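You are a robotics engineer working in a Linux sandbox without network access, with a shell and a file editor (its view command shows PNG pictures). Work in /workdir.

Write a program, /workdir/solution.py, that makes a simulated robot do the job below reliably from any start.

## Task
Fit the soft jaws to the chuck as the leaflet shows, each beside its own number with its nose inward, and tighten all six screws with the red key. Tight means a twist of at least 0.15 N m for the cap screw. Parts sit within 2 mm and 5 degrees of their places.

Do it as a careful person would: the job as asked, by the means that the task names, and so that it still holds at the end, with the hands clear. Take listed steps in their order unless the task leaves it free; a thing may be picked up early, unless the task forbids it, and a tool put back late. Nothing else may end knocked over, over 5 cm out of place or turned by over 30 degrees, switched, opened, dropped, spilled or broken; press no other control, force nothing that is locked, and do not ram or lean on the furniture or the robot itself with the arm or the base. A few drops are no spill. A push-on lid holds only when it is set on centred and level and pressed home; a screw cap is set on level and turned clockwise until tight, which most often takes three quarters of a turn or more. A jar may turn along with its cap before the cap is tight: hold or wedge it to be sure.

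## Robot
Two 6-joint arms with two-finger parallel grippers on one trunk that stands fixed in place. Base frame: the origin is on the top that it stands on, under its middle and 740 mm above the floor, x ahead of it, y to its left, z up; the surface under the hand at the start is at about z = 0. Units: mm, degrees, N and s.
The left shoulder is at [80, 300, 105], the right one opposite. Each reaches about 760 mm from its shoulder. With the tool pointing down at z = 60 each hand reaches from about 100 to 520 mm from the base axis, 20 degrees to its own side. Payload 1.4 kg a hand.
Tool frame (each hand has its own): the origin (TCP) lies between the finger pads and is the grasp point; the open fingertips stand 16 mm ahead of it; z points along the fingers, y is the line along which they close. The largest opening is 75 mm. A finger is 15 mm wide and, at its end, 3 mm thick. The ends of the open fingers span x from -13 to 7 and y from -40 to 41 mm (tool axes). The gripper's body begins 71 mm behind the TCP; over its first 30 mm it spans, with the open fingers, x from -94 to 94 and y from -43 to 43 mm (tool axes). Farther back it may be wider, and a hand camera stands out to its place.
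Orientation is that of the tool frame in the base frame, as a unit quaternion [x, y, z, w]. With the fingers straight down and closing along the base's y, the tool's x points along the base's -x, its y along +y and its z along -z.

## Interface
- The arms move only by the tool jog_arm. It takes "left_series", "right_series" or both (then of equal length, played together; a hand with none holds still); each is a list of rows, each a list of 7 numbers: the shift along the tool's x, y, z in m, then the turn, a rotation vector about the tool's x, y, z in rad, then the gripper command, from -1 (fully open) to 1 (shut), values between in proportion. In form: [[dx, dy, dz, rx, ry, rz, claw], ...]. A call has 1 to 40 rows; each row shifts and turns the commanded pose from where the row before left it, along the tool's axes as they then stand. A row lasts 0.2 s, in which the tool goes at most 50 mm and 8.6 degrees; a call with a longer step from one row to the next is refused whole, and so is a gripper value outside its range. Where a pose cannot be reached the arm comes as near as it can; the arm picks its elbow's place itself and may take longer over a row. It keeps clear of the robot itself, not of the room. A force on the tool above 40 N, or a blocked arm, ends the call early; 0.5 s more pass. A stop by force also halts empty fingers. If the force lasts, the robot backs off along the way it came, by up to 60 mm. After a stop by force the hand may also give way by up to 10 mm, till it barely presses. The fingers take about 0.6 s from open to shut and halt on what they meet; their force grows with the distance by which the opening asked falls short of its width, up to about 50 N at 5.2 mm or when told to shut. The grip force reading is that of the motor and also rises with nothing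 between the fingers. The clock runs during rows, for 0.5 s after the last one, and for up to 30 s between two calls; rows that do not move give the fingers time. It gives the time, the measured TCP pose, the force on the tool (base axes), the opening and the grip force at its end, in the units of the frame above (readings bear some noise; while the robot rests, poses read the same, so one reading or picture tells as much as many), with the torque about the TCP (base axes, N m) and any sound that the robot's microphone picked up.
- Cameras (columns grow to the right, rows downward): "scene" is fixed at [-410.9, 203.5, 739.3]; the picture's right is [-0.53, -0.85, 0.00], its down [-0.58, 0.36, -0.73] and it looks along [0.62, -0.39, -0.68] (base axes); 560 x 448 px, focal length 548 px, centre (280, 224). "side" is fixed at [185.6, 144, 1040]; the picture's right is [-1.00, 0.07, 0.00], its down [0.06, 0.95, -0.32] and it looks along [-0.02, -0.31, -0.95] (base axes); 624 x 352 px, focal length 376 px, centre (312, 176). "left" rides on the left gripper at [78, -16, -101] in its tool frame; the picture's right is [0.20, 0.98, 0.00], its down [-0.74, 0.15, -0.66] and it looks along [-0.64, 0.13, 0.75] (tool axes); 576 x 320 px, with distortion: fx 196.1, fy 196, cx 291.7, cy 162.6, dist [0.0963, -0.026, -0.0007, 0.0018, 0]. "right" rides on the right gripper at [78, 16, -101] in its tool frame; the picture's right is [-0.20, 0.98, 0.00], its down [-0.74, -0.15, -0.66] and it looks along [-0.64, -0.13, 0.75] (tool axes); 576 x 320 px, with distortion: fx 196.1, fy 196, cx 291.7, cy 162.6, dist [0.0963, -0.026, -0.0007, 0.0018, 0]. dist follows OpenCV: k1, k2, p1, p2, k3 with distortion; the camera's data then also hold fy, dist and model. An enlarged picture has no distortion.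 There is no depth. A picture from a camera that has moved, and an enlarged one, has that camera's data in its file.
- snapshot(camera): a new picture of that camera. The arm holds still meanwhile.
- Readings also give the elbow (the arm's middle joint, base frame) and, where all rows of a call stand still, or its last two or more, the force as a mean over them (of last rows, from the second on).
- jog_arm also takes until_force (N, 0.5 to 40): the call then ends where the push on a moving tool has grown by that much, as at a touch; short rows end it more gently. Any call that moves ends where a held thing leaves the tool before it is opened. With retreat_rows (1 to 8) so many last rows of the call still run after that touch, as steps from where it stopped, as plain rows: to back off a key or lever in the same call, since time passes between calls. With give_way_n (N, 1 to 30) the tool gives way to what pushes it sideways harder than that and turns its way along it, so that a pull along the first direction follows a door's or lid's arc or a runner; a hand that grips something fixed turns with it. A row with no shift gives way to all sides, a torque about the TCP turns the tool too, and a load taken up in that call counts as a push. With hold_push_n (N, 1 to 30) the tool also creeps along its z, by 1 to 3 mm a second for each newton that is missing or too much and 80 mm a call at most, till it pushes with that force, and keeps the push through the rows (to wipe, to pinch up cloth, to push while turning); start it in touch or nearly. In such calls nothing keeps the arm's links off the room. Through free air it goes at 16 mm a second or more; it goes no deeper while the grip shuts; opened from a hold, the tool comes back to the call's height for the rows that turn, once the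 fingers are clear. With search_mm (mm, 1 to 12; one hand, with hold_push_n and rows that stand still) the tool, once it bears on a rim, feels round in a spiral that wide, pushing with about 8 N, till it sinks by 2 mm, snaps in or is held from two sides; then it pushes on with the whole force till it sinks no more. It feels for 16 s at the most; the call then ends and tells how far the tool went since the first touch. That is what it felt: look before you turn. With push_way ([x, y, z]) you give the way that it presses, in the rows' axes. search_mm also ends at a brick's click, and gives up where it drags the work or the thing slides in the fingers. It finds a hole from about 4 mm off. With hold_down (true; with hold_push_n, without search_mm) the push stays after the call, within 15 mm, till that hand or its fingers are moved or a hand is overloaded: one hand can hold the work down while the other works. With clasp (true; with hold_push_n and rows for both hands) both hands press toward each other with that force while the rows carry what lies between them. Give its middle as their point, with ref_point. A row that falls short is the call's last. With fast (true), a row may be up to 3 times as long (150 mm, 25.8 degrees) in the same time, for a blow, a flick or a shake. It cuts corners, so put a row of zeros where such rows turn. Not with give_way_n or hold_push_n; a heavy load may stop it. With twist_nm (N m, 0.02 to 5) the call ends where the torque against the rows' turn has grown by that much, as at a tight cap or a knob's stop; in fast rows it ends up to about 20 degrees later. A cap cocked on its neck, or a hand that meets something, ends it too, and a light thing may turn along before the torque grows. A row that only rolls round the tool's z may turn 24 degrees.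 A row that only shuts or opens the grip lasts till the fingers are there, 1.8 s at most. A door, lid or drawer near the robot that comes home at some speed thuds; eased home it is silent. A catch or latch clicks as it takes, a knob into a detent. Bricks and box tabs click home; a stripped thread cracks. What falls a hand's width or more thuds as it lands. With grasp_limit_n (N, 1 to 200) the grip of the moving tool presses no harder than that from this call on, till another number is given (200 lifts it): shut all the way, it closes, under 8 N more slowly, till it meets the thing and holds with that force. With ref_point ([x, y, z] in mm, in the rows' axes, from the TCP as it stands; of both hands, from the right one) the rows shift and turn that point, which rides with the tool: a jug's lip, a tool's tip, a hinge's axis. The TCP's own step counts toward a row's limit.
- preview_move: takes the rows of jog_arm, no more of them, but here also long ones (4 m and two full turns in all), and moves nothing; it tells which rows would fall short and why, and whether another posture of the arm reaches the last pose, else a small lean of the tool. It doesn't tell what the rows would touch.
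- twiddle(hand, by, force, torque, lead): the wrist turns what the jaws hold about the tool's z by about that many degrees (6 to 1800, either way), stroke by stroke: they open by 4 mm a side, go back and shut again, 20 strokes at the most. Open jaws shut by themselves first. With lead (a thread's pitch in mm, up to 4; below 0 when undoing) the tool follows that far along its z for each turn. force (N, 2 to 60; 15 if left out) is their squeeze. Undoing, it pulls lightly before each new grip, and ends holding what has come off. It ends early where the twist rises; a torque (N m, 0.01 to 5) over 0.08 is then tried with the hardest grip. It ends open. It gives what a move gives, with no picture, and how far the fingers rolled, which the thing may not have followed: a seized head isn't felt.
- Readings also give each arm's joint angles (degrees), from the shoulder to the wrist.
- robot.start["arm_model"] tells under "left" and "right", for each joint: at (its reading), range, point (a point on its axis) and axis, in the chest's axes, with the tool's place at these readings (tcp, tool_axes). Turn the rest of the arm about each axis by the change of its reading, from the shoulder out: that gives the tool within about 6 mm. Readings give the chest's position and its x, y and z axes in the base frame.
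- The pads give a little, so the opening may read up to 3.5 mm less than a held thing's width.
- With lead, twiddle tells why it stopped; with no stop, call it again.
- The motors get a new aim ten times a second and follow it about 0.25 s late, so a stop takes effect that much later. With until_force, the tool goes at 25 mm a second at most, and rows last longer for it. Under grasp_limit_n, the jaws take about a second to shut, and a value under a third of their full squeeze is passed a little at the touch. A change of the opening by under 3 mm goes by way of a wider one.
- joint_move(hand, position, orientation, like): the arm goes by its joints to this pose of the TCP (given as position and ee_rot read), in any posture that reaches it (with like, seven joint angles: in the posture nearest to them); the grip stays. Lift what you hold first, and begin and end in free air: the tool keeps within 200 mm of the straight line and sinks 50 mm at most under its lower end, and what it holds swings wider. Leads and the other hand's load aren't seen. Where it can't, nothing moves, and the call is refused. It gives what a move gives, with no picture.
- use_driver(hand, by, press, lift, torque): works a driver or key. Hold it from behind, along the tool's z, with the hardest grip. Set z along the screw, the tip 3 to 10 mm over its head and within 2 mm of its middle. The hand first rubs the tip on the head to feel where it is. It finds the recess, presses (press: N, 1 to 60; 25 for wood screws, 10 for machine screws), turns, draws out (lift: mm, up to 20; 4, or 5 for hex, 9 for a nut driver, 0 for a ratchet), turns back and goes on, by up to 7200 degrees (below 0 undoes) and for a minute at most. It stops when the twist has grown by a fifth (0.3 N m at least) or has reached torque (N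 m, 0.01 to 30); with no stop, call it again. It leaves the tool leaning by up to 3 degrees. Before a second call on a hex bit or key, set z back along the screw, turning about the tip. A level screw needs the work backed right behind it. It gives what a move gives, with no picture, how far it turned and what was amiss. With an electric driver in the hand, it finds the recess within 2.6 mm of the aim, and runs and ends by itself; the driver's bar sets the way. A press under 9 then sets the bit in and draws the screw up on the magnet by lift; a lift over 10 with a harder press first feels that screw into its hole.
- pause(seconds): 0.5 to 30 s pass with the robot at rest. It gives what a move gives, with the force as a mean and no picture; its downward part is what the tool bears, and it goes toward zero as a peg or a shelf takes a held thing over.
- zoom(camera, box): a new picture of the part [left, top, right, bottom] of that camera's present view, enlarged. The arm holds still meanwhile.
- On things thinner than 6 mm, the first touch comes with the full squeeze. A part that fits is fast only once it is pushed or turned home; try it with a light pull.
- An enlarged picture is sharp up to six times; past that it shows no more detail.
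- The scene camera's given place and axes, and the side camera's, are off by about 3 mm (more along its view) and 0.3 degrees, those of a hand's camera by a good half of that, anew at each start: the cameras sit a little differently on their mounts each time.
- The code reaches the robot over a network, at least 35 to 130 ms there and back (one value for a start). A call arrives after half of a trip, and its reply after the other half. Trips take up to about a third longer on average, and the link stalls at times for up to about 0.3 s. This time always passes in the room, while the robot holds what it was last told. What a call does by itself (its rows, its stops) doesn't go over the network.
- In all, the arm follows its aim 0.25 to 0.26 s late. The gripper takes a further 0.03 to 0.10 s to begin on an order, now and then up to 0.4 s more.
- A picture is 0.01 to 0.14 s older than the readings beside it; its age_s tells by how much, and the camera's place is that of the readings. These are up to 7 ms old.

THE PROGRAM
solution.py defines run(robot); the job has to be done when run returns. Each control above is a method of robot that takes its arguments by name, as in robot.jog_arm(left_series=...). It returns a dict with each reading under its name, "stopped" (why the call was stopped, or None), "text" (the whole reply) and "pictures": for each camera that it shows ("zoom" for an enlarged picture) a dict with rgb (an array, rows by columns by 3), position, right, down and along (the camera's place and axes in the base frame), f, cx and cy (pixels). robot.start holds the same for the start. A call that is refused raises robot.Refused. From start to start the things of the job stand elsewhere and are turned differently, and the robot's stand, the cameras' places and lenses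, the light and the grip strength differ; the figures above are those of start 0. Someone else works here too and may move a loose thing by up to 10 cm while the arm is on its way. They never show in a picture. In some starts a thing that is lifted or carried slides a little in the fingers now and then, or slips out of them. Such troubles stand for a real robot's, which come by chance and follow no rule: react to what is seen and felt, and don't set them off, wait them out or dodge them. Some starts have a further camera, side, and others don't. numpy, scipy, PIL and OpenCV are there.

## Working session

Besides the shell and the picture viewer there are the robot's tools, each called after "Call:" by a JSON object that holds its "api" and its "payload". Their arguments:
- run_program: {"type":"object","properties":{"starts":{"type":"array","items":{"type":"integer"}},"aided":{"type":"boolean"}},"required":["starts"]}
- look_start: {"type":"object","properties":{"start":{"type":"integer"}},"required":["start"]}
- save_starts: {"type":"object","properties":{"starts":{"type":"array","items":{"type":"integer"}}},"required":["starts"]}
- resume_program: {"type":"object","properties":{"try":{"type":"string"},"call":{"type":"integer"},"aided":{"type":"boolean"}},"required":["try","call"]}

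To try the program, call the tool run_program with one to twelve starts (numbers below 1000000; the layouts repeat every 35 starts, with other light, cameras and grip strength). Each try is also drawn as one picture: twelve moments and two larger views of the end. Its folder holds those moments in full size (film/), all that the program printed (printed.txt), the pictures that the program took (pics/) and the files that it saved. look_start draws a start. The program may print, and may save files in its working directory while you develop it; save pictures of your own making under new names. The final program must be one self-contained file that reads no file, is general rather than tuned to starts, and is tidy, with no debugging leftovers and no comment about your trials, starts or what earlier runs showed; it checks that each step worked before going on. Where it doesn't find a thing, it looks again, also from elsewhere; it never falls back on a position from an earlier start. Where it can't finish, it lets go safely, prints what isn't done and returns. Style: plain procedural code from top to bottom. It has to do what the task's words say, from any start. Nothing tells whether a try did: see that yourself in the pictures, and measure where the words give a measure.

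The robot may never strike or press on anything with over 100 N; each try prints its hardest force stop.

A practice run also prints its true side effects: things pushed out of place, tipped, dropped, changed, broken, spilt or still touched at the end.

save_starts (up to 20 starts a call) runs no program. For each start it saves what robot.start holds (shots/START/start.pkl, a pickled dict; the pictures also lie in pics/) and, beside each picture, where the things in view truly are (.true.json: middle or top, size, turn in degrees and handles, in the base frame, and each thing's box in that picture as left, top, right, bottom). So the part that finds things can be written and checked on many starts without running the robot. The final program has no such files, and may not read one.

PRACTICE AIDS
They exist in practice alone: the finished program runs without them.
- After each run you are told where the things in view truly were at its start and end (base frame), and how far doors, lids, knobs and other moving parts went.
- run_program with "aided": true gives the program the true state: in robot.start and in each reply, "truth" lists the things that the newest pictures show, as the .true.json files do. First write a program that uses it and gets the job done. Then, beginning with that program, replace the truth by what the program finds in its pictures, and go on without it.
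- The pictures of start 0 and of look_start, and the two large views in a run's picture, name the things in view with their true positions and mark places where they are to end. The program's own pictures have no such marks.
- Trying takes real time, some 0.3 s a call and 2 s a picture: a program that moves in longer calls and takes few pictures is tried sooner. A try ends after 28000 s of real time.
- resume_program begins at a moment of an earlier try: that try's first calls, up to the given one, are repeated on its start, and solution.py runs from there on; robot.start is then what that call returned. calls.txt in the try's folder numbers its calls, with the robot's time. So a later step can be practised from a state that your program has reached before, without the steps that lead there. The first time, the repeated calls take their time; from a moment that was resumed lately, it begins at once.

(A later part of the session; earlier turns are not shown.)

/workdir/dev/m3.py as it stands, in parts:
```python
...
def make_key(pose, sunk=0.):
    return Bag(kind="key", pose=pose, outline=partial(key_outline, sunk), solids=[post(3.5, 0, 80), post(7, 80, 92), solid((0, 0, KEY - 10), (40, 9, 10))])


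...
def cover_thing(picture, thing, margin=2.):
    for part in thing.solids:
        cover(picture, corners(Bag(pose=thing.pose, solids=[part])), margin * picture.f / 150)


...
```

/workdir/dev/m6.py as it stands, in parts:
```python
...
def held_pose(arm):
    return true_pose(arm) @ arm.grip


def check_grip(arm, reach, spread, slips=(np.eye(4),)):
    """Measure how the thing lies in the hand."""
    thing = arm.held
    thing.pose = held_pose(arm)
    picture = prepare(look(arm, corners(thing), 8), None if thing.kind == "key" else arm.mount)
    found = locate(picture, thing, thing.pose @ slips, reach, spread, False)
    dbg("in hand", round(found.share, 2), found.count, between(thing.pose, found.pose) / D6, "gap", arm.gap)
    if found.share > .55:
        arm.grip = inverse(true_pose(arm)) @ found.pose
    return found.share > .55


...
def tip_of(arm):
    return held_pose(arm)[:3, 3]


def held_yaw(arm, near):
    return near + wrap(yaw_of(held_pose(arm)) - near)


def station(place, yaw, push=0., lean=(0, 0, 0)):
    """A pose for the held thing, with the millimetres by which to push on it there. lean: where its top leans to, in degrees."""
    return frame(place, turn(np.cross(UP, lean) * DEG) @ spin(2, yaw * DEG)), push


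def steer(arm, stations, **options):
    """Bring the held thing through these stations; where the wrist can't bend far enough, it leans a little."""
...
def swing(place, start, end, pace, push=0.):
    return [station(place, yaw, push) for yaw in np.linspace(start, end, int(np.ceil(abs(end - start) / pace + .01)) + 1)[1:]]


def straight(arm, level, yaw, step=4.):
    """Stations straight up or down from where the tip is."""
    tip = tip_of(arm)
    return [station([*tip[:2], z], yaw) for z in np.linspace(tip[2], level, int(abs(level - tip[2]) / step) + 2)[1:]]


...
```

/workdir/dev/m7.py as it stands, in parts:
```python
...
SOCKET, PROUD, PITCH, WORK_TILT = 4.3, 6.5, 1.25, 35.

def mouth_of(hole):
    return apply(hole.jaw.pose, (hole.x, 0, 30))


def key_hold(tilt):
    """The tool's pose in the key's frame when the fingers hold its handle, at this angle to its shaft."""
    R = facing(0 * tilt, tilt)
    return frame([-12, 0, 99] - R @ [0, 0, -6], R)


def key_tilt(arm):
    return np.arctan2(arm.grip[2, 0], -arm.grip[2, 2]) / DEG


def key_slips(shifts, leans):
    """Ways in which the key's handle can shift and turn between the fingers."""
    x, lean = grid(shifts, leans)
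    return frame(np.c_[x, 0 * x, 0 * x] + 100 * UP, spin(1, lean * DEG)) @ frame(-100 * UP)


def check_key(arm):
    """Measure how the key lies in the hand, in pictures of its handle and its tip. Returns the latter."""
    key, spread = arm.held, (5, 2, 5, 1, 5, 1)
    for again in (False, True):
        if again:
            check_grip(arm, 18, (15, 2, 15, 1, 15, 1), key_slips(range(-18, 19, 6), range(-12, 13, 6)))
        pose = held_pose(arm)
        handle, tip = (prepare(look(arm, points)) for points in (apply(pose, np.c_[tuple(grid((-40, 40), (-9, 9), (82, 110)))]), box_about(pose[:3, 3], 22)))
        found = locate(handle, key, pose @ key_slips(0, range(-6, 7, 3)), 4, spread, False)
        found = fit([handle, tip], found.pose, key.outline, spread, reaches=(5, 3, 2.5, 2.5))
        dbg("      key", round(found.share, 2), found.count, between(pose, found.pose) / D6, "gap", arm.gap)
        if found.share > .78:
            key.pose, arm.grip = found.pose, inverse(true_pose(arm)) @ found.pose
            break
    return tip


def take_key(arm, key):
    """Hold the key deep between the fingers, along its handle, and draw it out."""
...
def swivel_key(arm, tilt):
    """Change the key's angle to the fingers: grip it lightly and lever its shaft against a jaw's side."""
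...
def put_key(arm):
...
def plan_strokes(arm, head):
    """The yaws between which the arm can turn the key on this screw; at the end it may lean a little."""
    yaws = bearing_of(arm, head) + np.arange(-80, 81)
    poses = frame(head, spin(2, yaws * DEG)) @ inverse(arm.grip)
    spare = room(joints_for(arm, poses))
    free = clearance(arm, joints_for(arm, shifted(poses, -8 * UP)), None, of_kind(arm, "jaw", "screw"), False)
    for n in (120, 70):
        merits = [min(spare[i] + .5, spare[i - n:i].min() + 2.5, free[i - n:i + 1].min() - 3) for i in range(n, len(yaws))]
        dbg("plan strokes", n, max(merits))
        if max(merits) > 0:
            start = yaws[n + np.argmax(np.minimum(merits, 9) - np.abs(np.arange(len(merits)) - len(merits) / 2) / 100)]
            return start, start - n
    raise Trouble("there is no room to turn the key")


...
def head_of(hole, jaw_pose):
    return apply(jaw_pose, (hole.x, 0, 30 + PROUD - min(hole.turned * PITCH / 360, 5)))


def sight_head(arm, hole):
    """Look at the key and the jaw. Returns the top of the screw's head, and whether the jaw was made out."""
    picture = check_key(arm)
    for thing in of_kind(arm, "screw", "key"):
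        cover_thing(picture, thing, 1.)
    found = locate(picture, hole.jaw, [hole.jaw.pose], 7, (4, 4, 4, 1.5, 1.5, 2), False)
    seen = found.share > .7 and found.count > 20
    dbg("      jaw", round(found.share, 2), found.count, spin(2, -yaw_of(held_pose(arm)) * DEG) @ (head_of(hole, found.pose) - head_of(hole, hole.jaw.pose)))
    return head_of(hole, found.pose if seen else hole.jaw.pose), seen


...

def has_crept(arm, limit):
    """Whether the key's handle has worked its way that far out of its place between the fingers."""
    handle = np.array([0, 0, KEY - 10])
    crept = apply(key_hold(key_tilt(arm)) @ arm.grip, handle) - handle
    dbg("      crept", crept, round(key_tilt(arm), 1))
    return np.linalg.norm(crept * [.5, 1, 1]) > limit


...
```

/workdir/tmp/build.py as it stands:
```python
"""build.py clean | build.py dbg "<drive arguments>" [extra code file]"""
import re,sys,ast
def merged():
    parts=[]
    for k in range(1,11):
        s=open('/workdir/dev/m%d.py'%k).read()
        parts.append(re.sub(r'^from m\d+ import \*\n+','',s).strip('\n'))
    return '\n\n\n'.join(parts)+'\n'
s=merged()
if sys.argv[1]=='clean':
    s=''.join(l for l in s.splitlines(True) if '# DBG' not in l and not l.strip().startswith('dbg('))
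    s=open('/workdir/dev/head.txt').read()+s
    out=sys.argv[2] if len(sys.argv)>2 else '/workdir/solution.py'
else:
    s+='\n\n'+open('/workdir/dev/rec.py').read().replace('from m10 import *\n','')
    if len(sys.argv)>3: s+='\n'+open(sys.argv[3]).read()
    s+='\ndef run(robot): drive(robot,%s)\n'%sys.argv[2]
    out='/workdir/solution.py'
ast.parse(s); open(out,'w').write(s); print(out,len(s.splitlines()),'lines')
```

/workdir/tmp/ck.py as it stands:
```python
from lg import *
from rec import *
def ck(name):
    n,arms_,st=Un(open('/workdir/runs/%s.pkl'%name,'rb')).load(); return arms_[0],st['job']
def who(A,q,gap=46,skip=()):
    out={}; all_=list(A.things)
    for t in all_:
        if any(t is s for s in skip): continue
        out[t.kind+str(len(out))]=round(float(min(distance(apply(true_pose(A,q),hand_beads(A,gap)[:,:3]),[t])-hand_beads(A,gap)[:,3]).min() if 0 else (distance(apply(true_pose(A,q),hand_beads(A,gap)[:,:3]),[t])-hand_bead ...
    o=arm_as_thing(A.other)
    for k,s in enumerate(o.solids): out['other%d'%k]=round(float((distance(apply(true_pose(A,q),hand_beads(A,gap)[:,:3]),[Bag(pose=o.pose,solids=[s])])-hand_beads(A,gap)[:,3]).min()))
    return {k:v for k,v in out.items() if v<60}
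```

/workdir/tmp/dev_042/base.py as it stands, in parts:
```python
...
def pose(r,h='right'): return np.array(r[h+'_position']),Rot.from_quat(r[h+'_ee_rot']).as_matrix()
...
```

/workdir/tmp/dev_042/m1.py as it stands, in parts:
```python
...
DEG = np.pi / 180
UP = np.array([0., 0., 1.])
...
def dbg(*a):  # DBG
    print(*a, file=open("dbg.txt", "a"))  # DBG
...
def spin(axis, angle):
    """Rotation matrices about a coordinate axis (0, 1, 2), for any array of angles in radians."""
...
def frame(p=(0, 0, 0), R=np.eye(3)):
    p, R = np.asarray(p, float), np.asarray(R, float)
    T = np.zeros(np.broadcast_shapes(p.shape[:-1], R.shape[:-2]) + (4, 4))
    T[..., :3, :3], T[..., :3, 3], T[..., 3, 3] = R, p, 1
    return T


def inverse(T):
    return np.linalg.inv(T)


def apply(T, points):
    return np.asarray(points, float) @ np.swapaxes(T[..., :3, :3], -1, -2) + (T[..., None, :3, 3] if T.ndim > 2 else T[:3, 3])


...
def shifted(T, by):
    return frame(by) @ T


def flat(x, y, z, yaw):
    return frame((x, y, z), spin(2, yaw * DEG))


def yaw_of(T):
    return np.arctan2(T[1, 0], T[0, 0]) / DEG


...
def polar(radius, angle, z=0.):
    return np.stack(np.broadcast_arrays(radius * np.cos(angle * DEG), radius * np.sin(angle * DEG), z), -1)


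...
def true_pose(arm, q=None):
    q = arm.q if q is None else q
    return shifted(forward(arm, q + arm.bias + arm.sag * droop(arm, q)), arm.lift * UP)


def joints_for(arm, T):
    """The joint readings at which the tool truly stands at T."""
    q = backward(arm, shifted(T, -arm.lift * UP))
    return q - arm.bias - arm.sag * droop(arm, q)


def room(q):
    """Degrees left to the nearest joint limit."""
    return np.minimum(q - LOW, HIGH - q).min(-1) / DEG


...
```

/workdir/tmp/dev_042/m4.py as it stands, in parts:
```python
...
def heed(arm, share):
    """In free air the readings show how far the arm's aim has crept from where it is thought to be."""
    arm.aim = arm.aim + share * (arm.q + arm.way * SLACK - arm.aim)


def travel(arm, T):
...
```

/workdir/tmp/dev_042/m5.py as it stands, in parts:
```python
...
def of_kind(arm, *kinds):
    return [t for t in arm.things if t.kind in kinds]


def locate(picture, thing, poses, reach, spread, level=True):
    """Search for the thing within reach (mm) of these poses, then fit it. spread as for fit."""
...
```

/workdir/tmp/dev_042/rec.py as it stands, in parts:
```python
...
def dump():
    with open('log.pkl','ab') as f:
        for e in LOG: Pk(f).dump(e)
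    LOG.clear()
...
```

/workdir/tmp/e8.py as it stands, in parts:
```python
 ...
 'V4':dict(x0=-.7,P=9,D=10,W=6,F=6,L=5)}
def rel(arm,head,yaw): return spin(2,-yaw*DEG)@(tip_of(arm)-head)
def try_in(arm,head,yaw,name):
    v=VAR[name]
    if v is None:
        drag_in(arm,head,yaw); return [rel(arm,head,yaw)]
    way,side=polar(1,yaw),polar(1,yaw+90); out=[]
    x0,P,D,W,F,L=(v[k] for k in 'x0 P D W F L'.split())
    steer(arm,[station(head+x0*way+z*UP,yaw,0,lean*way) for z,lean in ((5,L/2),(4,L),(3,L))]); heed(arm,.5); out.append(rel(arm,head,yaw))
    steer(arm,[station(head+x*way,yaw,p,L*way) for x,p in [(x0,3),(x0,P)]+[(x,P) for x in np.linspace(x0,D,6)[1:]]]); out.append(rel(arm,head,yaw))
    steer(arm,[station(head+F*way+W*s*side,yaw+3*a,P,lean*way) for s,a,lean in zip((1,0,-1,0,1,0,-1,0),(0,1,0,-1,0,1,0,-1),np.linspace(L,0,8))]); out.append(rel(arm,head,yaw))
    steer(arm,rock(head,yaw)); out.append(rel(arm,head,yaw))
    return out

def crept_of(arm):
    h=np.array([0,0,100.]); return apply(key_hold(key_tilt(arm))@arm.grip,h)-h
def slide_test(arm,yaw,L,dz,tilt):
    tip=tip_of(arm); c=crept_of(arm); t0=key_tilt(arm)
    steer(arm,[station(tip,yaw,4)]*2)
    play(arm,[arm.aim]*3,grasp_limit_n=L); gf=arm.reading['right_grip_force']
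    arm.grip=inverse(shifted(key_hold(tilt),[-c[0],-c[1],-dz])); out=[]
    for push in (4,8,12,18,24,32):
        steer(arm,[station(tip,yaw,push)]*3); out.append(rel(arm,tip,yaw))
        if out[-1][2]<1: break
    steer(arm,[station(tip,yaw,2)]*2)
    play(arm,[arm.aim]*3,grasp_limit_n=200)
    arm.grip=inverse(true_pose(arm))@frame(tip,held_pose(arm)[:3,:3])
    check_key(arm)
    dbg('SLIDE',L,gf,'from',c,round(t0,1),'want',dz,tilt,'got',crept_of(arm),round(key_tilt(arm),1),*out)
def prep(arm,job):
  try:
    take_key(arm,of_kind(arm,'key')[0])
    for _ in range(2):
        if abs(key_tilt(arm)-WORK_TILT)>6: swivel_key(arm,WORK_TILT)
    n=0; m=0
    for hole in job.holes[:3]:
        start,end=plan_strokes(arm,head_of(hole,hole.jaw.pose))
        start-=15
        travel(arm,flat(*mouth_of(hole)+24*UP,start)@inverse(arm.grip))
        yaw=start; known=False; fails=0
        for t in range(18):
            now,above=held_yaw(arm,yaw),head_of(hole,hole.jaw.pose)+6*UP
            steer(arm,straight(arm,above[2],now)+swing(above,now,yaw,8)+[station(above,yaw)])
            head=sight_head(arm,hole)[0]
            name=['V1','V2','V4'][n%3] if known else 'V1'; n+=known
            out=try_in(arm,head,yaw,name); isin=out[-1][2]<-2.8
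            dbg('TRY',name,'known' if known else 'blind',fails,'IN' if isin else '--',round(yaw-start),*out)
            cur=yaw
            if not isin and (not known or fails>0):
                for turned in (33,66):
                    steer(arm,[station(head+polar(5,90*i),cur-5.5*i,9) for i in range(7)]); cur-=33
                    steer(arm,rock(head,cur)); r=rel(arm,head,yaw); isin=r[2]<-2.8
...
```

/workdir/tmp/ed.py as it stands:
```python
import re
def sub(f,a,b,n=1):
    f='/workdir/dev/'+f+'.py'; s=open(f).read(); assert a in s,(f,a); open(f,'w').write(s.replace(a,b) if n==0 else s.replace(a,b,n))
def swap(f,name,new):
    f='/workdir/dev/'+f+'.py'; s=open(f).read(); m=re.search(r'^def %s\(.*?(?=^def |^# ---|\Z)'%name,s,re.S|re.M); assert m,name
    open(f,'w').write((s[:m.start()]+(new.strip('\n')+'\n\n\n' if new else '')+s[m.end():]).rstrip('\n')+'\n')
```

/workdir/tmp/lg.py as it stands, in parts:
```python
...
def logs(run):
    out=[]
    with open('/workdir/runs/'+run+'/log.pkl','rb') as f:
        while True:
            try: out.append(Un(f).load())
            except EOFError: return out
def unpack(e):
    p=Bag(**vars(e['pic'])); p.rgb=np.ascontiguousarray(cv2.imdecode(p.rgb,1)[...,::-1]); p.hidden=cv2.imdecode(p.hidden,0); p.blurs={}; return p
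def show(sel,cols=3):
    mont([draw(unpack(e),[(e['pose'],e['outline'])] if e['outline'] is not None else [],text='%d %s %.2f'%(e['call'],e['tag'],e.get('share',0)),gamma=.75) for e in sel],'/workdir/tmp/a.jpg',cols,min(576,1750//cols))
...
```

```bash
cd /workdir; grep -v -e '^      key 0.[89]' -e '^      key 1' -e '^      jaw 0.[89]' -e '^      jaw 1' runs/048_start106/dbg.txt | cut -c1-230
```

```text
key hover 0.0 55.0 0.972972972972973 108 [ 6.78  0.87 -1.66 -0.31  0.17 -0.75] [1.46 0.17 0.29 0.11 0.25 0.16]
grasp key 17.3 53.6
      key 0.58 43 [-0.29  0.59 -1.91 -0.69  2.5   0.14] gap 17.3
in hand 0.72 72 [ 0.41  0.32 -1.8  -0.86  2.13  0.2 ] gap 17.3
      key 0.6 45 [-0.72  0.32 -0.12  0.2   0.33 -0.09] gap 17.3
swivel 2.0 35.0 32.81479425873439
plan strokes 120 5.634659395977552
TRY V1 blind 0 -- 0 [-2.41 -0.7   1.48] [ 1.2  -0.06 -1.99] [ 1.3  -0.36 -1.84] [-0.4  -1.77 -2.36]
   turn 33 IN [-0.34 -1.76 -5.72]
TRY V1 known 0 IN -40 [-2.45 -1.15  1.12] [ 1.04  0.18 -3.19] [ 1.73  1.1  -5.36] [ 0.95  0.76 -5.27]
SLIDE 1 5.5 from [ 0.99  0.39 -5.93] 32.8 want -3 35 got [ 1.12  0.42 -3.4 ] 34.9 [-1.61  0.2   2.39] [-1.25  0.68  1.78] [-0.72  0.58  1.48] [-0.38  0.02 -0.46]
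TRY V2 known 0 IN 0 [-2.43 -0.02  3.58] [ 1.71  1.7  -2.37] [ 0.62  0.3  -4.65] [-0.08 -0.02 -5.21]
TRY V4 known 0 IN -39 [-1.12  0.01  2.55] [ 1.33  1.14 -3.17] [ 1.42  1.12 -5.12] [ 0.8  -0.07 -5.37]
TRY V1 known 0 IN 0 [-1.64  0.48  4.35] [ 1.57  2.14 -2.54] [ 1.68  1.91 -4.49] [-0.47  0.28 -5.21]
TRY V2 known 0 IN -40 [-2.42 -0.82  3.16] [ 1.55  1.07 -2.33] [ 1.91  1.15 -4.44] [ 1.2  -0.01 -5.35]
SLIDE 2 5.7 from [ 0.86  0.41 -3.55] 35.0 want 0.45407488157344744 39 got [0.37 0.5  1.83] 38.8 [0.36 0.65 3.11] [1.   0.81 2.71] [0.94 1.09 2.31] [0.6  0.05 1.45] [-0.98  0.49 -1.69]
TRY V4 known 0 IN 0 [-0.23  1.45  2.32] [ 1.02  1.57 -1.71] [ 0.84  1.3  -4.66] [-0.41  0.55 -4.95]
TRY V1 known 0 IN -40 [-2.24 -0.09  2.82] [ 0.61  1.42 -2.4 ] [ 0.78  1.16 -4.98] [ 0.23 -0.17 -4.93]
TRY V2 known 0 IN 0 [-1.83 -0.23  3.54] [ 1.86  2.07 -1.21] [ 0.93  1.   -4.47] [-0.3   0.29 -4.96]
TRY V4 known 0 IN -40 [-0.86  0.55  2.66] [ 0.58  1.53 -2.83] [ 0.84  1.51 -4.51] [ 0.37  0.45 -5.09]
      key 0.64 54 [-3.    0.8   0.43  0.42  4.59  0.99] gap 16.9
in hand 0.59 66 [ 8.47  0.05 -2.99  2.11  7.5   2.2 ] gap 16.9
      key 0.53 53 [ 0.61 -2.86 -0.29 -1.19  0.8  -0.08] gap 16.9
SLIDE 4 6.0 from [-0.09  0.52  1.68] 39.1 want 5.675211203317517 35 got [21.1  -3.59  5.45] 42.5 [6.23 0.99 4.85] [6.01 0.81 4.64] [5.94 0.89 4.43] [ 5.52 -0.03  4.19] [4.85 0.24 2.74] [-2.03 -0.08 -3.94]
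grasp key 17.3 53.1
      key 0.38 27 [ 9.69 -1.94 -0.75 -0.65 -7.24 -1.06] gap 17.3
in hand 0.75 73 [-13.02   1.97  -3.02  -1.19  -1.37   0.07] gap 17.3
      key 0.55 43 [ 2.71 -0.54  3.16 -0.47 -1.98  0.16] gap 17.3
RAISED [  3.41  -0.4  -12.77] 41.45738579164698
      key 0.5 36 [17.55 -0.43  2.24  0.37 -8.45 -1.08] gap 17.1
in hand 0.7 65 [-2.59 -0.37 -6.24  0.    3.   -0.68] gap 17.1
      key 0.71 47 [ 7.09 -1.1   6.27 -1.06 -7.12 -1.  ] gap 17.1
TRY V1 known 0 IN 0 [-0.6   0.58  3.46] [ 7.69  4.77 -7.16] [ 1.01  3.78 -8.62] [-7.71  6.48 -9.93]
      key 0.59 47 [ 4.63 -0.72  1.97 -0.48 -3.42 -0.09] gap 17.1
in hand 0.69 66 [ 5.05 -0.82  3.49 -0.68 -4.53 -0.4 ] gap 17.1
      key 0.61 47 [ 1.03 -0.19  0.56 -0.21 -0.9   0.11] gap 17.1
TRY V2 known 0 IN -40 [-1.58 -0.71  1.48] [ 4.61  2.07 -3.7 ] [-0.16  1.3  -4.64] [-7.2   0.5  -6.54]
      key 0.63 50 [ 2.42 -0.42  3.09 -0.52 -3.14 -0.68] gap 17.1
in hand 0.96 78 [ 6.18 -0.98  5.95 -0.9  -6.11 -1.03] gap 17.1
TRY V4 known 0 IN 0 [-0.71  0.59  4.44] [ 2.69  1.38 -4.81] [ 2.91  1.27 -5.04] [ 1.02 -0.36 -5.44]
TRY V1 known 0 IN -40 [-1.2  -0.7   2.61] [ 1.78  1.24 -3.14] [ 1.99  1.35 -5.3 ] [ 1.71 -0.16 -5.51]
SLIDE 1 5.2 from [ -4.05   0.38 -11.41] 34.4 want 3 31 got [-2.7   0.49  5.9 ] 32.1 [12.3   1.2  13.06] [12.2   0.88 11.42] [11.6   1.2   8.53] [7.27 0.42 2.19] [ 1.3   0.67 -2.67]
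grasp key 17.3 53.2
RAISED [ 4.65  0.43 -8.96] 37.29015119998296
      key 0.51 38 [12.3  -0.24  0.62 -1.04 -8.49  0.65] gap 17.1
in hand 0.98 89 [-4.39  0.63 -7.95  0.33  2.98 -0.73] gap 17.1
TRY V2 known 0 IN 0 [-0.54  0.17  2.45] [ 1.96  1.71 -0.01] [ 0.19  0.41 -4.02] [-0.62 -0.04 -4.17]
TRY V4 known 0 IN -40 [-1.38  0.68  1.99] [ 1.22  0.69 -2.27] [ 1.29  0.9  -4.65] [ 0.87 -0.76 -4.91]
TRY V1 known 0 IN 0 [-1.81 -0.35  2.47] [ 2.69  1.45 -1.74] [ 2.48  1.24 -4.27] [ 0.57 -0.3  -4.75]
TRY V2 known 0 IN -40 [-1.23  0.36  2.26] [ 1.49  0.78 -1.77] [ 1.54  0.28 -3.43] [ 1.21 -0.33 -4.49]
SLIDE 2 5.8 from [  5.1    0.32 -16.12] 40.5 want 3 35 got [4.53 0.44 1.34] 35.2 [14.13  0.72 19.35] [13.59  0.47 16.46] [11.51  0.64 11.75] [8.16 1.01 7.46] [0.58 0.16 0.55]
plan strokes 120 6.779208043789739
TRY V1 blind 0 -- 0 [-2.4  -0.93  4.41] [ 1.94  0.3  -1.89] [ 1.83 -0.4  -1.44] [ 0.28 -1.74 -1.9 ]
   turn 33 -- [ 0.34 -2.62 -1.9 ]
   turn 66 IN [-0.31 -2.75 -5.08]
TRY V4 known 0 IN -40 [-1.54 -0.68  2.73] [ 0.7   0.6  -0.74] [ 1.4   1.43 -5.3 ] [ 0.95  0.36 -5.41]
SLIDE 4 5.7 from [4.16 0.52 1.32] 35.3 want 5.3236193229005835 35 got [3.89 0.49 7.32] 33.7 [1.59 1.54 3.9 ] [2.14 1.65 3.54] [1.85 1.22 3.4 ] [1.82 0.88 3.2 ] [1.38 0.7  2.02] [-2.9   0.56 -3.22]
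grasp key 17.1 52.6
RAISED [ 2.34  0.39 -9.49] 34.11606996237891
TRY V1 known 0 IN 0 [-2.34 -0.26  3.81] [ 2.39  1.64 -2.33] [ 2.03  0.97 -4.74] [ 0.6  -0.25 -4.77]
TRY V2 known 0 IN -40 [-1.05 -0.07  2.32] [ 1.5   1.25 -2.16] [ 1.6   0.82 -4.54] [ 1.26  0.06 -5.49]
TRY V4 known 0 IN 0 [0.49 0.57 4.43] [ 2.58  1.39 -3.28] [ 2.24  0.86 -5.13] [ 0.75 -0.51 -5.37]
TRY V1 known 0 IN -40 [-2.47 -0.1   2.39] [ 1.43  2.04 -3.06] [ 1.57  1.69 -5.31] [ 1.17  0.14 -5.45]
TRY V2 known 0 IN 0 [-1.63  0.29  3.54] [ 2.65  1.61 -2.41] [ 1.98  0.26 -4.94] [ 0.65 -0.36 -5.29]
TRY V4 known 0 IN -40 [-1.28  0.14  1.19] [ 1.26  1.28 -3.13] [ 1.55  1.37 -5.03] [ 1.2  -0.18 -5.24]
TRY V1 known 0 IN 0 [-2.27 -2.37  3.37] [ 2.35  1.75 -1.82] [ 2.38  1.03 -4.44] [ 0.58  0.05 -4.77]
TRY V2 known 0 IN -40 [-1.91  0.6   2.79] [ 1.04  1.34 -2.17] [ 1.09  1.49 -4.45] [ 0.85  0.31 -5.26]
      key 0.76 64 [-3.3   0.01 -3.8   0.14  2.98  0.23] gap 17.1
in hand 1.0 91 [-1.61 -0.22 -4.62 -0.13  1.29 -0.05] gap 17.1
TRY V4 known 0 IN 0 [0.71 1.07 4.78] [ 2.11  0.36 -2.62] [ 2.2  -0.08 -5.13] [ 0.42 -1.31 -5.67]
TRY V1 known 0 IN -40 [-2.04  0.5   1.21] [ 0.82  1.43 -2.97] [ 1.17  1.44 -5.21] [ 0.51 -0.08 -5.68]
TRY V2 known 0 IN 0 [-2.9   0.46  3.86] [ 2.55  1.25 -1.79] [ 1.54 -0.69 -4.08] [ 0.84 -0.49 -4.92]
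TRY V4 known 0 IN -40 [-0.81  0.42  3.29] [ 1.06  1.67 -4.74] [ 1.38  1.33 -5.01] [ 0.92  0.15 -5.49]
TRY V1 known 0 IN 0 [-0.86  0.17  2.69] [ 2.63  2.   -2.16] [ 2.56  1.46 -4.87] [ 0.66  0.36 -5.08]
TRY V2 known 0 IN -40 [-2.09  1.31  1.91] [ 1.32  1.1  -2.51] [ 1.59  1.15 -4.13] [ 0.93 -0.42 -5.02]
TRY V4 known 0 IN 0 [-1.38  0.13  5.03] [ 2.28  1.56 -2.34] [ 2.44  1.36 -4.68] [ 0.34 -0.4  -4.95]
TRY V1 known 0 -- -40 [-1.44 -0.26  2.58] [ 3.11  1.44 -0.43] [ 3.07  1.   -2.41] [ 2.33 -0.42 -2.5 ]
plan strokes 120 6.023783855482069
TRY V1 blind 0 -- 0 [-2.73  0.94  2.08] [ 2.58  1.03 -2.1 ] [ 2.69  0.84 -2.21] [ 1.16 -0.36 -2.46]
   turn 33 -- [-1.37  2.59 -1.22]
   turn 66 -- [-2.59  2.63 -0.91]
TRY V1 blind 1 -- 0 [-1.78  0.56  2.09] [ 2.65  1.1  -2.1 ] [ 2.58  0.81 -1.9 ] [ 1.18 -0.19 -1.86]
   turn 33 IN [-8.41  8.04 -7.66]
TRY V2 known 0 -- 0 [-2.13  1.33  4.88] [ 2.78  0.73 -1.67] [ 2.69  0.56 -1.67] [ 1.38 -0.93 -1.89]
TRY V4 known 1 -- 0 [-0.25  0.47  2.81] [ 2.35 -0.01 -1.94] [ 2.28  0.15 -2.08] [ 0.87 -1.26 -2.16]
   turn 33 -- [-2.99  3.01 -1.  ]
   turn 66 IN [-6.65  8.7  -7.38]
TRY V1 known 0 IN -40 [-2.24 -0.08  4.22] [ 0.74  0.98 -0.56] [ 0.85  0.85 -3.13] [ 0.04 -0.62 -4.18]
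TRY V2 known 0 IN -40 [-2.02  0.46  3.76] [ 1.2   0.84 -1.15] [ 1.07  0.13 -3.55] [ 0.57 -0.11 -4.17]
TRY V4 known 0 IN 0 [-0.4   0.12  2.98] [ 2.82  0.79 -3.  ] [ 2.89  0.59 -5.55] [ 1.51 -0.1  -5.55]
TRY V1 known 0 IN -40 [-1.66 -0.71  3.33] [ 0.76  1.72 -1.91] [ 0.85  1.1  -4.18] [ 0.08  0.17 -4.2 ]
TRY V2 known 0 IN 0 [-1.93 -0.35  3.2 ] [ 2.14  0.73 -1.64] [ 1.04 -0.   -3.54] [-0.05 -0.59 -4.94]
TRY V4 known 0 IN -40 [-0.58 -0.7   3.94] [ 0.17  0.49 -2.02] [ 0.51  0.89 -3.88] [-0.01  0.16 -4.06]
      jaw 0.79 27 [-1.01 -0.24 -1.37]
TRY V1 known 0 IN 0 [-1.63  0.49  1.8 ] [ 2.24  0.98 -2.23] [ 2.06  0.61 -4.53] [ 0.56 -0.58 -4.94]
TRY V2 known 0 IN -40 [-1.4  -0.05  3.65] [ 0.4   0.14 -2.81] [ 0.65  0.3  -3.64] [ 0.32 -0.77 -4.94]
TRY V4 known 0 IN 0 [-0.61 -0.56  4.62] [ 2.83  0.87 -2.68] [ 2.38  0.34 -5.34] [ 0.86 -0.59 -5.6 ]
TRY V1 known 0 IN -40 [-1.56 -1.13  2.69] [ 0.95  1.61 -2.71] [ 0.92  0.95 -4.19] [ 0.3   0.03 -4.78]
TRY V2 known 0 IN 0 [-1.92  0.91  1.73] [ 3.06  0.41 -2.16] [ 2.83  0.41 -1.61] [ 1.21 -0.36 -5.11]
TRY V4 known 0 IN -40 [-0.76  0.    3.19] [ 0.64  0.69 -3.34] [ 0.36  0.47 -5.74] [ 0.22 -0.18 -5.18]
TRY V1 known 0 IN 0 [-1.31 -0.52  3.6 ] [ 2.85  0.93 -1.84] [ 1.61 -0.33 -4.73] [ 0.89 -0.43 -5.16]
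TRY V2 known 0 IN -40 [-2.35 -0.37  1.72] [ 1.03  0.59 -2.52] [ 1.    0.06 -2.94] [ 0.12 -0.88 -4.17]
```

```bash
cd /workdir/tmp; python - <<'EOF'
from ck import *
L=[e for e in logs('048_start106') if e['tag']=='key']
print([(e['call'],round(e['share'],2)) for e in L if e['share']<.8])
sel=[e for e in L if e['share']<.8 and e['call']>460][:16]
show(sel,4)
EOF
```

```text
[(432, 0.72), (562, 0.59), (563, 0.59), (565, 0.58), (571, 0.37), (572, 0.75), (574, 0.48), (578, 0.41), (579, 0.7), (581, 0.55), (589, 0.55), (590, 0.69), (592, 0.56), (600, 0.51), (636, 0.51), (786, 0.65)]
```

View /workdir/tmp/a.jpg

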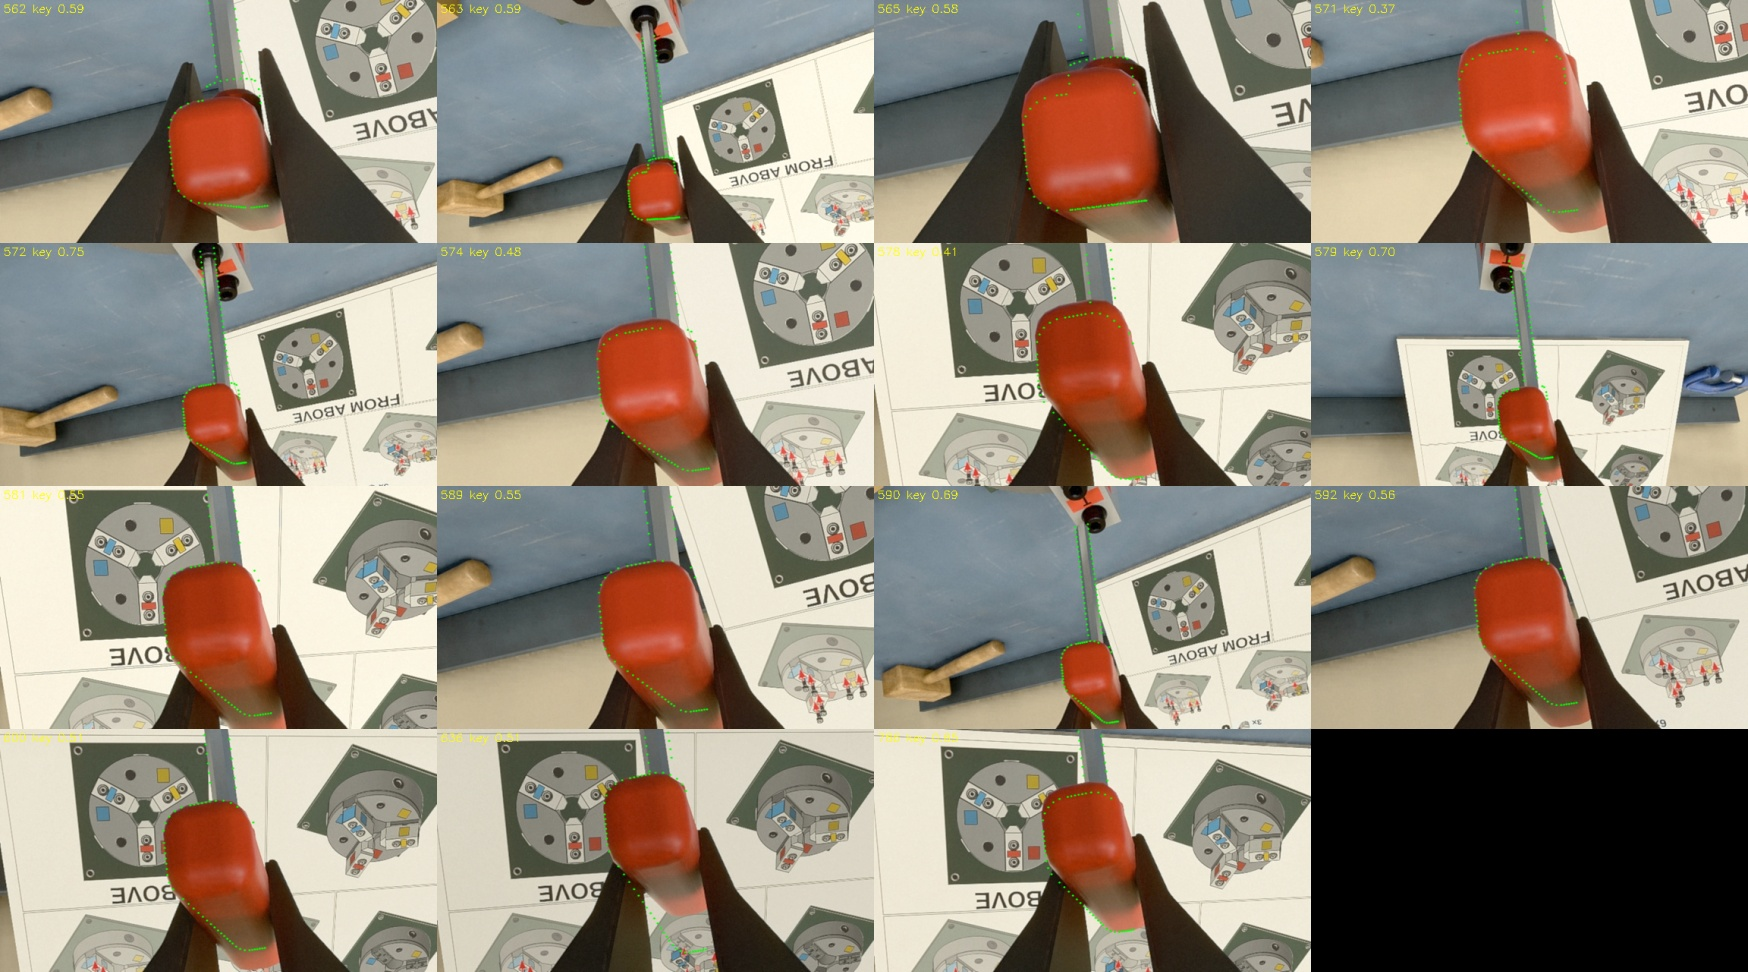

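```bash
cd /workdir/tmp; cat > k12.py <<'EOF'
from ck import *
import time
A,job=ck('042_start106/s16')
L=[e for e in logs('048_start106') if e['tag']=='key']
S0=key_slips(range(-18,19,6),range(-12,13,6))[0]
for i,e in enumerate(L):
    if e['call'] in (432,563,572,579,590,601,637,787):
        p=unpack(e); pose=e['prior']@inverse(S0); key=make_key(pose); tool=p.pose@inverse(A.mount)
        t=time.time(); res=[]
        for lean in range(-12,13,4):
          for xs in ((-18,-12,-6),(0,),(6,12,18)):
            f=locate(p,key,pose@key_slips(xs,lean),18,(15,2,15,1,15,1),False); res.append(f)
        f=max(res,key=lambda f:f.share); g=inverse(tool)@f.pose; A.grip=g
        print(e['call'],round(e['share'],2),'->',np.array([r.share for r in res]).reshape(7,3).T.round(2).tolist(),round(key_tilt(A),1),apply(key_hold(key_tilt(A))@g,[0,0,100])-[0,0,100],round(time.time()-t,1))
EOF
python k12.py
```

```text
432 0.72 -> [[0.41, 0.73, 0.72, 0.72, 0.72, 0.72, 0.72], [0.51, 0.62, 0.73, 0.73, 0.72, 0.71, 0.73], [0.54, 0.44, 0.73, 0.73, 0.73, 0.73, 0.73]] 57.3 [ 3.23  0.26 -1.08] 1.3
563 0.59 -> [[0.89, 0.89, 0.89, 0.89, 0.7, 0.72, 0.71], [0.89, 0.89, 0.89, 0.89, 0.7, 0.62, 0.71], [0.79, 0.89, 0.89, 0.89, 0.68, 0.67, 0.69]] 34.4 [1.4  0.39 9.28] 1.3
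572 0.75 -> [[0.91, 0.73, 0.72, 0.77, 0.62, 0.5, 0.51], [0.92, 0.73, 0.73, 0.65, 0.62, 0.59, 0.59], [0.71, 0.74, 0.73, 0.68, 0.68, 0.56, 0.58]] 34.6 [-2.51  0.24 -8.16] 1.4
579 0.7 -> [[0.66, 0.97, 0.97, 0.97, 0.74, 0.63, 0.63], [0.97, 0.97, 0.8, 0.71, 0.73, 0.61, 0.46], [0.97, 0.97, 0.73, 0.73, 0.72, 0.63, 0.71]] 33.8 [ -2.16   0.29 -11.93] 1.3
590 0.69 -> [[0.94, 0.94, 0.73, 0.67, 0.69, 0.49, 0.47], [0.94, 0.94, 0.73, 0.62, 0.72, 0.53, 0.5], [0.93, 0.7, 0.71, 0.65, 0.61, 0.59, 0.49]] 34.0 [ -3.23   0.4  -11.57] 1.6
601 0.96 -> [[0.7, 0.95, 0.96, 0.94, 0.66, 0.66, 0.61], [0.49, 0.95, 0.95, 0.77, 0.67, 0.6, 0.56], [0.94, 0.95, 0.94, 0.68, 0.65, 0.61, 0.67]] 34.1 [ -2.74   0.24 -11.87] 1.5
637 0.98 -> [[0.61, 0.65, 0.62, 0.98, 0.99, 0.81, 0.83], [0.77, 0.78, 0.99, 0.98, 0.98, 0.8, 0.79], [0.45, 0.98, 0.99, 0.99, 0.81, 0.67, 0.69]] 40.2 [  6.57   0.23 -16.25] 1.5
787 1.0 -> [[0.6, 0.65, 0.62, 0.99, 0.99, 0.8, 0.8], [0.73, 0.81, 1.0, 0.99, 0.99, 0.8, 0.73], [0.63, 0.99, 1.0, 1.0, 0.83, 0.67, 0.7]] 35.9 [  2.48   0.36 -13.95] 1.5
```

```bash
cd /workdir/tmp; python - <<'EOF'
from ed import *
sub('m6','slips=(np.eye(4),)):','guesses=((np.eye(4),),)):')
sub('m6','found = locate(picture, thing, thing.pose @ slips, reach, spread, False)','found = max((locate(picture, thing, thing.pose @ slips, reach, spread, False) for slips in guesses), key=lambda found: found.share)')
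sub('m7','''    for again in (False, True):
        if again:
            check_grip(arm, 18, (15, 2, 15, 1, 15, 1), key_slips(range(-18, 19, 6), range(-12, 13, 6)))
''','''    for enough in (.82, .55):
''')
sub('m7','''        if found.share > .78:
            key.pose, arm.grip = found.pose, inverse(true_pose(arm)) @ found.pose
            break
    return tip
''','''        if found.share > enough:
            key.pose, arm.grip = found.pose, inverse(true_pose(arm)) @ found.pose
            break
        check_grip(arm, 20, (15, 2, 15, 1, 15, 1), [key_slips((-10, 0, 10), lean) for lean in range(-15, 16, 3)])
    return tip
''')
swap('m7','has_crept','')
sub('m7','''def key_slips(''','''def creep_of(arm):
    """How far the key's handle has worked its way out of its place between the fingers."""
    return apply(key_hold(key_tilt(arm)) @ arm.grip, 100 * UP) - 100 * UP


def key_slips(''')
sub('m7','''    poses = frame(head, spin(2, yaws * DEG)) @ inverse(arm.grip)
''','''    poses = frame(head, spin(2, yaws * DEG)) @ shifted(key_hold(WORK_TILT), creep_of(arm) * [-1, 0, 0])
''')
swap('m7','sight_head','''
def sight_head(arm, hole):
    """Look at the key and the jaw. Returns where the top of the screw's head is."""
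    picture = check_key(arm)
    for thing in of_kind(arm, "screw", "key"):
        cover_thing(picture, thing, 1.)
    found = locate(picture, hole.jaw, [hole.jaw.pose], 7, (4, 4, 4, 1.5, 1.5, 2), False)
    dbg("      jaw", round(found.share, 2), found.count, spin(2, -yaw_of(held_pose(arm)) * DEG) @ (head_of(hole, found.pose) - head_of(hole, hole.jaw.pose)))
    return head_of(hole, found.pose if found.share > .7 and found.count > 20 else hole.jaw.pose)
''')
swap('m7','rock','')
swap('m7','drag_in','''
def drag_in(arm, head, yaw, sweep):
    """Drag the leaning tip over the head till its edge catches, turn it by sweep, and wag it upright till it drops."""
    spare = [room(joints_for(arm, station(head, yaw, 0, polar(lean, yaw))[0] @ inverse(arm.grip))) for lean in (7, -7)]
    ahead = yaw + 180 * (spare[0] < min(0, spare[1]))
    way, side = polar(1, ahead), polar(6, ahead + 90)
    steer(arm, [station(head - 1.5 * way + z * UP, yaw, 0, lean * way) for z, lean in ((5, 4), (4, 7), (3, 7))])
    heed(arm, .5)
    moves = [station(head + x * way, yaw, push, 7 * way) for x, push in ((-1.5, 3), (-1.5, 9), (1, 9), (4, 9), (7, 9), (10, 9), (12, 9), (12, 9))]
    moves += [station(head + 7 * way + WAG * np.sin(18 * a * DEG) * side, yaw - a, 9, LEAN * way) for a in range(5, sweep + 1, 5)]
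    moves += [station(head + 7 * way + np.cos(a * DEG) * side, yaw - sweep + 3 * np.sin(a * DEG), 9, (6 - a / 105) * way) for a in range(0, 720, 90)]
    moves += [station(head + polar(1, 90 * i), yaw - sweep + a, 12) for i, a in enumerate((4, 4, -5, -5, 0))]
    return steer(arm, moves, twist_nm=.3)
''')
sub('m7','def mouth_of','WAG, LEAN = 1, 6\n\n\ndef mouth_of')
s=open('e8.py').read()
s='''
def rel(arm,head,yaw): return spin(2,-yaw*DEG)@(tip_of(arm)-head)
def prep(arm,job):
  global WAG,LEAN
  try:
    take_key(arm,of_kind(arm,'key')[0])
    for _ in range(2):
        if abs(key_tilt(arm)-WORK_TILT)>6: swivel_key(arm,WORK_TILT)
    n=0
    V=[(1,6,60),(0,6,60),(.5,3.5,60),(1,6,0)]
    for hole in job.holes[::-1][:4]:
        start,end=plan_strokes(arm,head_of(hole,hole.jaw.pose))
        travel(arm,flat(*mouth_of(hole)+24*UP,start-10)@inverse(arm.grip))
        ref=None
        for t in range(11):
            WAG,LEAN,sweep=V[n%4]; want=(10,25,40,52,18,33,46)[n%7] if sweep else (8,52,14,46,20)[n//4%5]; n+=1
            if ref is None and not sweep: WAG,LEAN,sweep=V[0]
            yaw=start-10 if ref is None else ref+want+60*((start-5-ref-want)//60)
            if sweep and yaw-sweep<end: yaw=start-5
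            now,above=held_yaw(arm,yaw),head_of(hole,hole.jaw.pose)+6*UP
            steer(arm,straight(arm,above[2],now)+swing(above,now,yaw,8)+[station(above,yaw)])
            head=sight_head(arm,hole)
            stop=drag_in(arm,head,yaw,sweep); r=rel(arm,head,yaw); isin=r[2]<-3.3 and np.hypot(*r[:2])<4
            dbg('TRY',(WAG,LEAN,sweep),None if ref is None else round((yaw-ref)%60),'IN' if isin else '--',round(yaw-start),r,bool(stop))
            if isin:
                first=held_yaw(arm,yaw-sweep)
                steer(arm,swing(tip_of(arm),first,first-8,7.5,12)); ref=held_yaw(arm,yaw-sweep); hole.turned+=8+sweep/2
            else: ref=None
        steer(arm,straight(arm,mouth_of(hole)[2]+20,held_yaw(arm,yaw)))
        dump()
    put_key(arm)
  except Trouble as t: dbg('TROUBLE',t)
  finally: dump()
'''
open('e9.py','w').write(s)
EOF
python build.py dbg "resume='042_start106/s16',steps=0,prep=prep" e9.py
```

```text
/workdir/solution.py 2211 lines
```

Call:
{"api": "resume_program", "payload": {"try": "042_start106", "call": 423}}

```text
start 106: the program ran to its end; ended at 1268 s after 313 calls; force stops 0; side effects: none; picture: runs/049_start106/film.png
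truly, at the start (base frame, mm): soft jaw middle [199.0, -69.0, 15.0], turned 177.0 degrees; soft jaw middle [184.0, 120.0, 15.0], turned 107.0 degrees; soft jaw middle [295.0, 20.0, 15.0], turned 133.0 degrees; cap screw middle [439.0, -322.0, 16.0], turned -16.0 degrees; cap screw middle [370.0, -396.0, 18.0], turned -167.0 degrees; cap screw middle [433.0, -461.0, 18.0], turned 34.0 degrees; cap screw middle [426.0, -242.0, 18.0], turned -93.0 degrees; cap screw middle [520.0, -286.0, 24.0], turned 45.0 degrees; cap screw middle [646.0, -213.0, 18.0], turned -124.0 degrees; chuck leaflet middle [512.0, 200.0, 133.0], turned -40.0 degrees; t-handle hex key middle [651.0, -368.0, 65.0], turned -45.0 degrees; g clamp middle [233.0, 488.0, 13.0], turned -60.0 degrees
truly, at the end (base frame, mm): soft jaw middle [383.0, -112.0, 77.0], turned 45.0 degrees; soft jaw middle [305.0, -133.0, 77.0], turned 165.0 degrees; soft jaw middle [362.0, -190.0, 77.0], turned -75.0 degrees; cap screw middle [284.0, -127.0, 80.0], turned -84.0 degrees; cap screw middle [368.0, -211.0, 81.0], turned -16.0 degrees; cap screw middle [380.0, -115.0, 81.0], turned 114.0 degrees; cap screw middle [361.0, -186.0, 80.0], turned 17.0 degrees; cap screw middle [398.0, -97.0, 81.0], turned 93.0 degrees; cap screw middle [309.0, -134.0, 80.0], turned -158.0 degrees; t-handle hex key middle [651.0, -367.0, 65.0], turned -46.0 degrees; g clamp middle [233.0, 488.0, 13.0], turned -60.0 degrees; duct tape middle [-85.0, 820.0, 24.0], turned -45.0 degrees; wooden mallet middle [948.0, -212.0, 30.0], turned -39.0 degrees
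Not done: 0 jaws aren't fitted, 0 screws aren't in and 6 aren't tight.
```

```bash
cd /workdir; grep -v -e '^      key 0.[89]' -e '^      key 1' -e '^      jaw 0.[89]' -e '^      jaw 1' runs/049_start106/dbg.txt | cut -c1-150
```

```text
key hover 0.0 55.0 0.9482758620689655 110 [ 5.64  1.28 -2.08 -0.24  0.45 -0.84] [1.27 0.18 0.24 0.11 0.24 0.14]
grasp key 17.1 53.6
      key 0.59 46 [ 0.39  0.83 -1.54  0.01  2.2   0.26] gap 17.1
in hand 0.73 77 [ 0.8   0.83 -1.46  0.01  2.02  0.29] gap 17.1
      key 0.6 47 [-0.44  0.05 -0.11  0.03  0.2  -0.04] gap 17.1
swivel 2.0 35.0 32.13129136281404
plan strokes 120 7.711158046311976
TRY (1, 6, 60) None IN -10 [-0.07 -2.37 -5.35] False
TRY (0, 6, 60) 25 IN -53 [ 1.22 -0.71 -5.96] False
TRY (0.5, 3.5, 60) 40 -- -21 [ 1.16 -2.73 -2.26] False
TRY (1, 6, 60) None IN -10 [ 1.09 -0.96 -4.11] False
TRY (1, 6, 60) 13 IN -5 [ 0.48 -1.43 -4.71] False
TRY (0, 6, 60) 33 IN -40 [ 1.29 -0.83 -5.96] False
TRY (0.5, 3.5, 60) 43 IN -5 [ 0.18 -1.44 -4.89] False
TRY (1, 6, 0) 52 -- -21 [ 2.08 -1.04 -3.06] False
TRY (1, 6, 60) None IN -10 [ 0.12 -1.96 -5.16] False
TRY (0, 6, 60) 40 IN -38 [ 1.65 -1.58 -5.92] False
      key 0.69 57 [-1.12 -0.78  0.15 -0.8  -1.91 -0.78] gap 16.7
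in hand 1.0 91 [-6.27 -0.13 -5.89  0.02  4.   -0.03] gap 16.7
TRY (0.5, 3.5, 60) 52 IN -54 [ 1.11 -1.09 -5.91] False
plan strokes 120 7.846767077784335
TRY (1, 6, 60) None IN -10 [-0.35 -1.1  -5.39] False
TRY (1, 6, 60) 33 IN -45 [-0.16 -1.25 -5.33] False
TRY (0, 6, 60) 46 IN -6 [-0.6  -0.91 -5.25] False
TRY (0.5, 3.5, 60) 9 IN -5 [-0.24 -0.81 -5.49] False
      jaw 0.75 18 [-0.4  -0.46 -0.35]
TRY (1, 6, 0) 46 -- -27 [-0.3  -0.58 -1.91] False
TRY (1, 6, 60) None IN -10 [-0.43 -1.38 -5.31] False
      jaw 0.75 18 [-0.27 -0.75 -0.25]
TRY (0, 6, 60) 52 IN -26 [-0.51 -0.9  -5.17] False
      jaw 0.74 17 [-0.4  -0.25 -0.41]
TRY (0.5, 3.5, 60) 18 IN -16 [-0.2  -1.21 -5.58] False
TRY (1, 6, 0) 20 -- -63 [ 0.36 -0.89 -1.78] False
      jaw 0.75 15 [-0.17 -0.02 -0.83]
TRY (1, 6, 60) None IN -10 [-0.3  -1.17 -5.32] False
TRY (0, 6, 60) 10 IN -8 [-0.32 -1.19 -5.1 ] False
plan strokes 120 8.526367346469852
TRY (0.5, 3.5, 60) None IN -10 [-0.95 -0.34 -5.95] False
TRY (1, 6, 0) 8 IN -10 [-0.5  -0.23 -5.85] False
TRY (1, 6, 60) 52 IN -26 [-0.54 -0.51 -5.72] False
TRY (0, 6, 60) 18 IN -16 [-1.05 -0.48 -5.8 ] False
TRY (0.5, 3.5, 60) 33 IN -51 [-0.11 -0.65 -5.52] False
TRY (1, 6, 0) 52 IN -7 [-0.17 -0.21 -6.04] False
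TRY (1, 6, 60) 9 IN -5 [-0.57 -0.58 -6.07] False
      jaw 0.78 14 [-0.55 -0.56 -0.94]
TRY (0, 6, 60) 25 IN -47 [-0.59 -0.87 -5.78] False
TRY (0.5, 3.5, 60) 40 IN -16 [-0.65 -0.65 -5.62] False
TRY (1, 6, 0) 14 IN -9 [-0.64 -0.45 -6.27] False
TRY (1, 6, 60) 18 IN -59 [-0.28 -0.94 -5.64] False
plan strokes 120 8.689240975714455
      jaw 0.7 14 [-0.28 -0.22 -2.06]
TRY (0, 6, 60) None IN -10 [-0.18 -0.35 -5.93] False
      jaw 0.68 13 [-0.83 -0.64 -1.74]
TRY (0.5, 3.5, 60) 46 IN -32 [-0.18 -0.42 -5.87] False
      jaw 0.79 15 [ 0.66 -0.85 -2.39]
TRY (1, 6, 0) 46 -- -54 [ 0.06 -1.07 -2.65] False
TRY (1, 6, 60) None IN -10 [-0.08 -0.72 -5.49] False
      jaw 0.78 14 [-0.46 -0.72 -1.71]
TRY (0, 6, 60) 40 IN -38 [-0.37 -0.73 -5.92] False
TRY (0.5, 3.5, 60) 52 IN -54 [-0.2  -1.21 -5.64] False
      jaw 0.76 13 [-0.13 -0.7  -1.65]
TRY (1, 6, 0) 20 -- -42 [-0.22 -0.74 -2.64] False
TRY (1, 6, 60) None IN -10 [-0.65 -1.03 -5.01] False
      jaw 0.7 14 [-0.4  -0.41 -1.15]
TRY (0, 6, 60) 46 IN -32 [-0.39 -1.07 -5.44] False
      jaw 0.71 12 [-0.38 -0.43 -1.24]
TRY (0.5, 3.5, 60) 10 IN -30 [-0.39 -0.46 -5.36] False
      jaw 0.69 11 [-0.78 -1.08 -1.29]
TRY (1, 6, 0) 8 IN -29 [-0.82 -0.9  -5.99] False
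swivel 2.0 55.0 56.50139958347311
   feel 0 [-1.52 -0.66 -8.85]
   deeper -13.224712554787729
key down [-0.25  1.61  0.54]
key home 1.0 102
```

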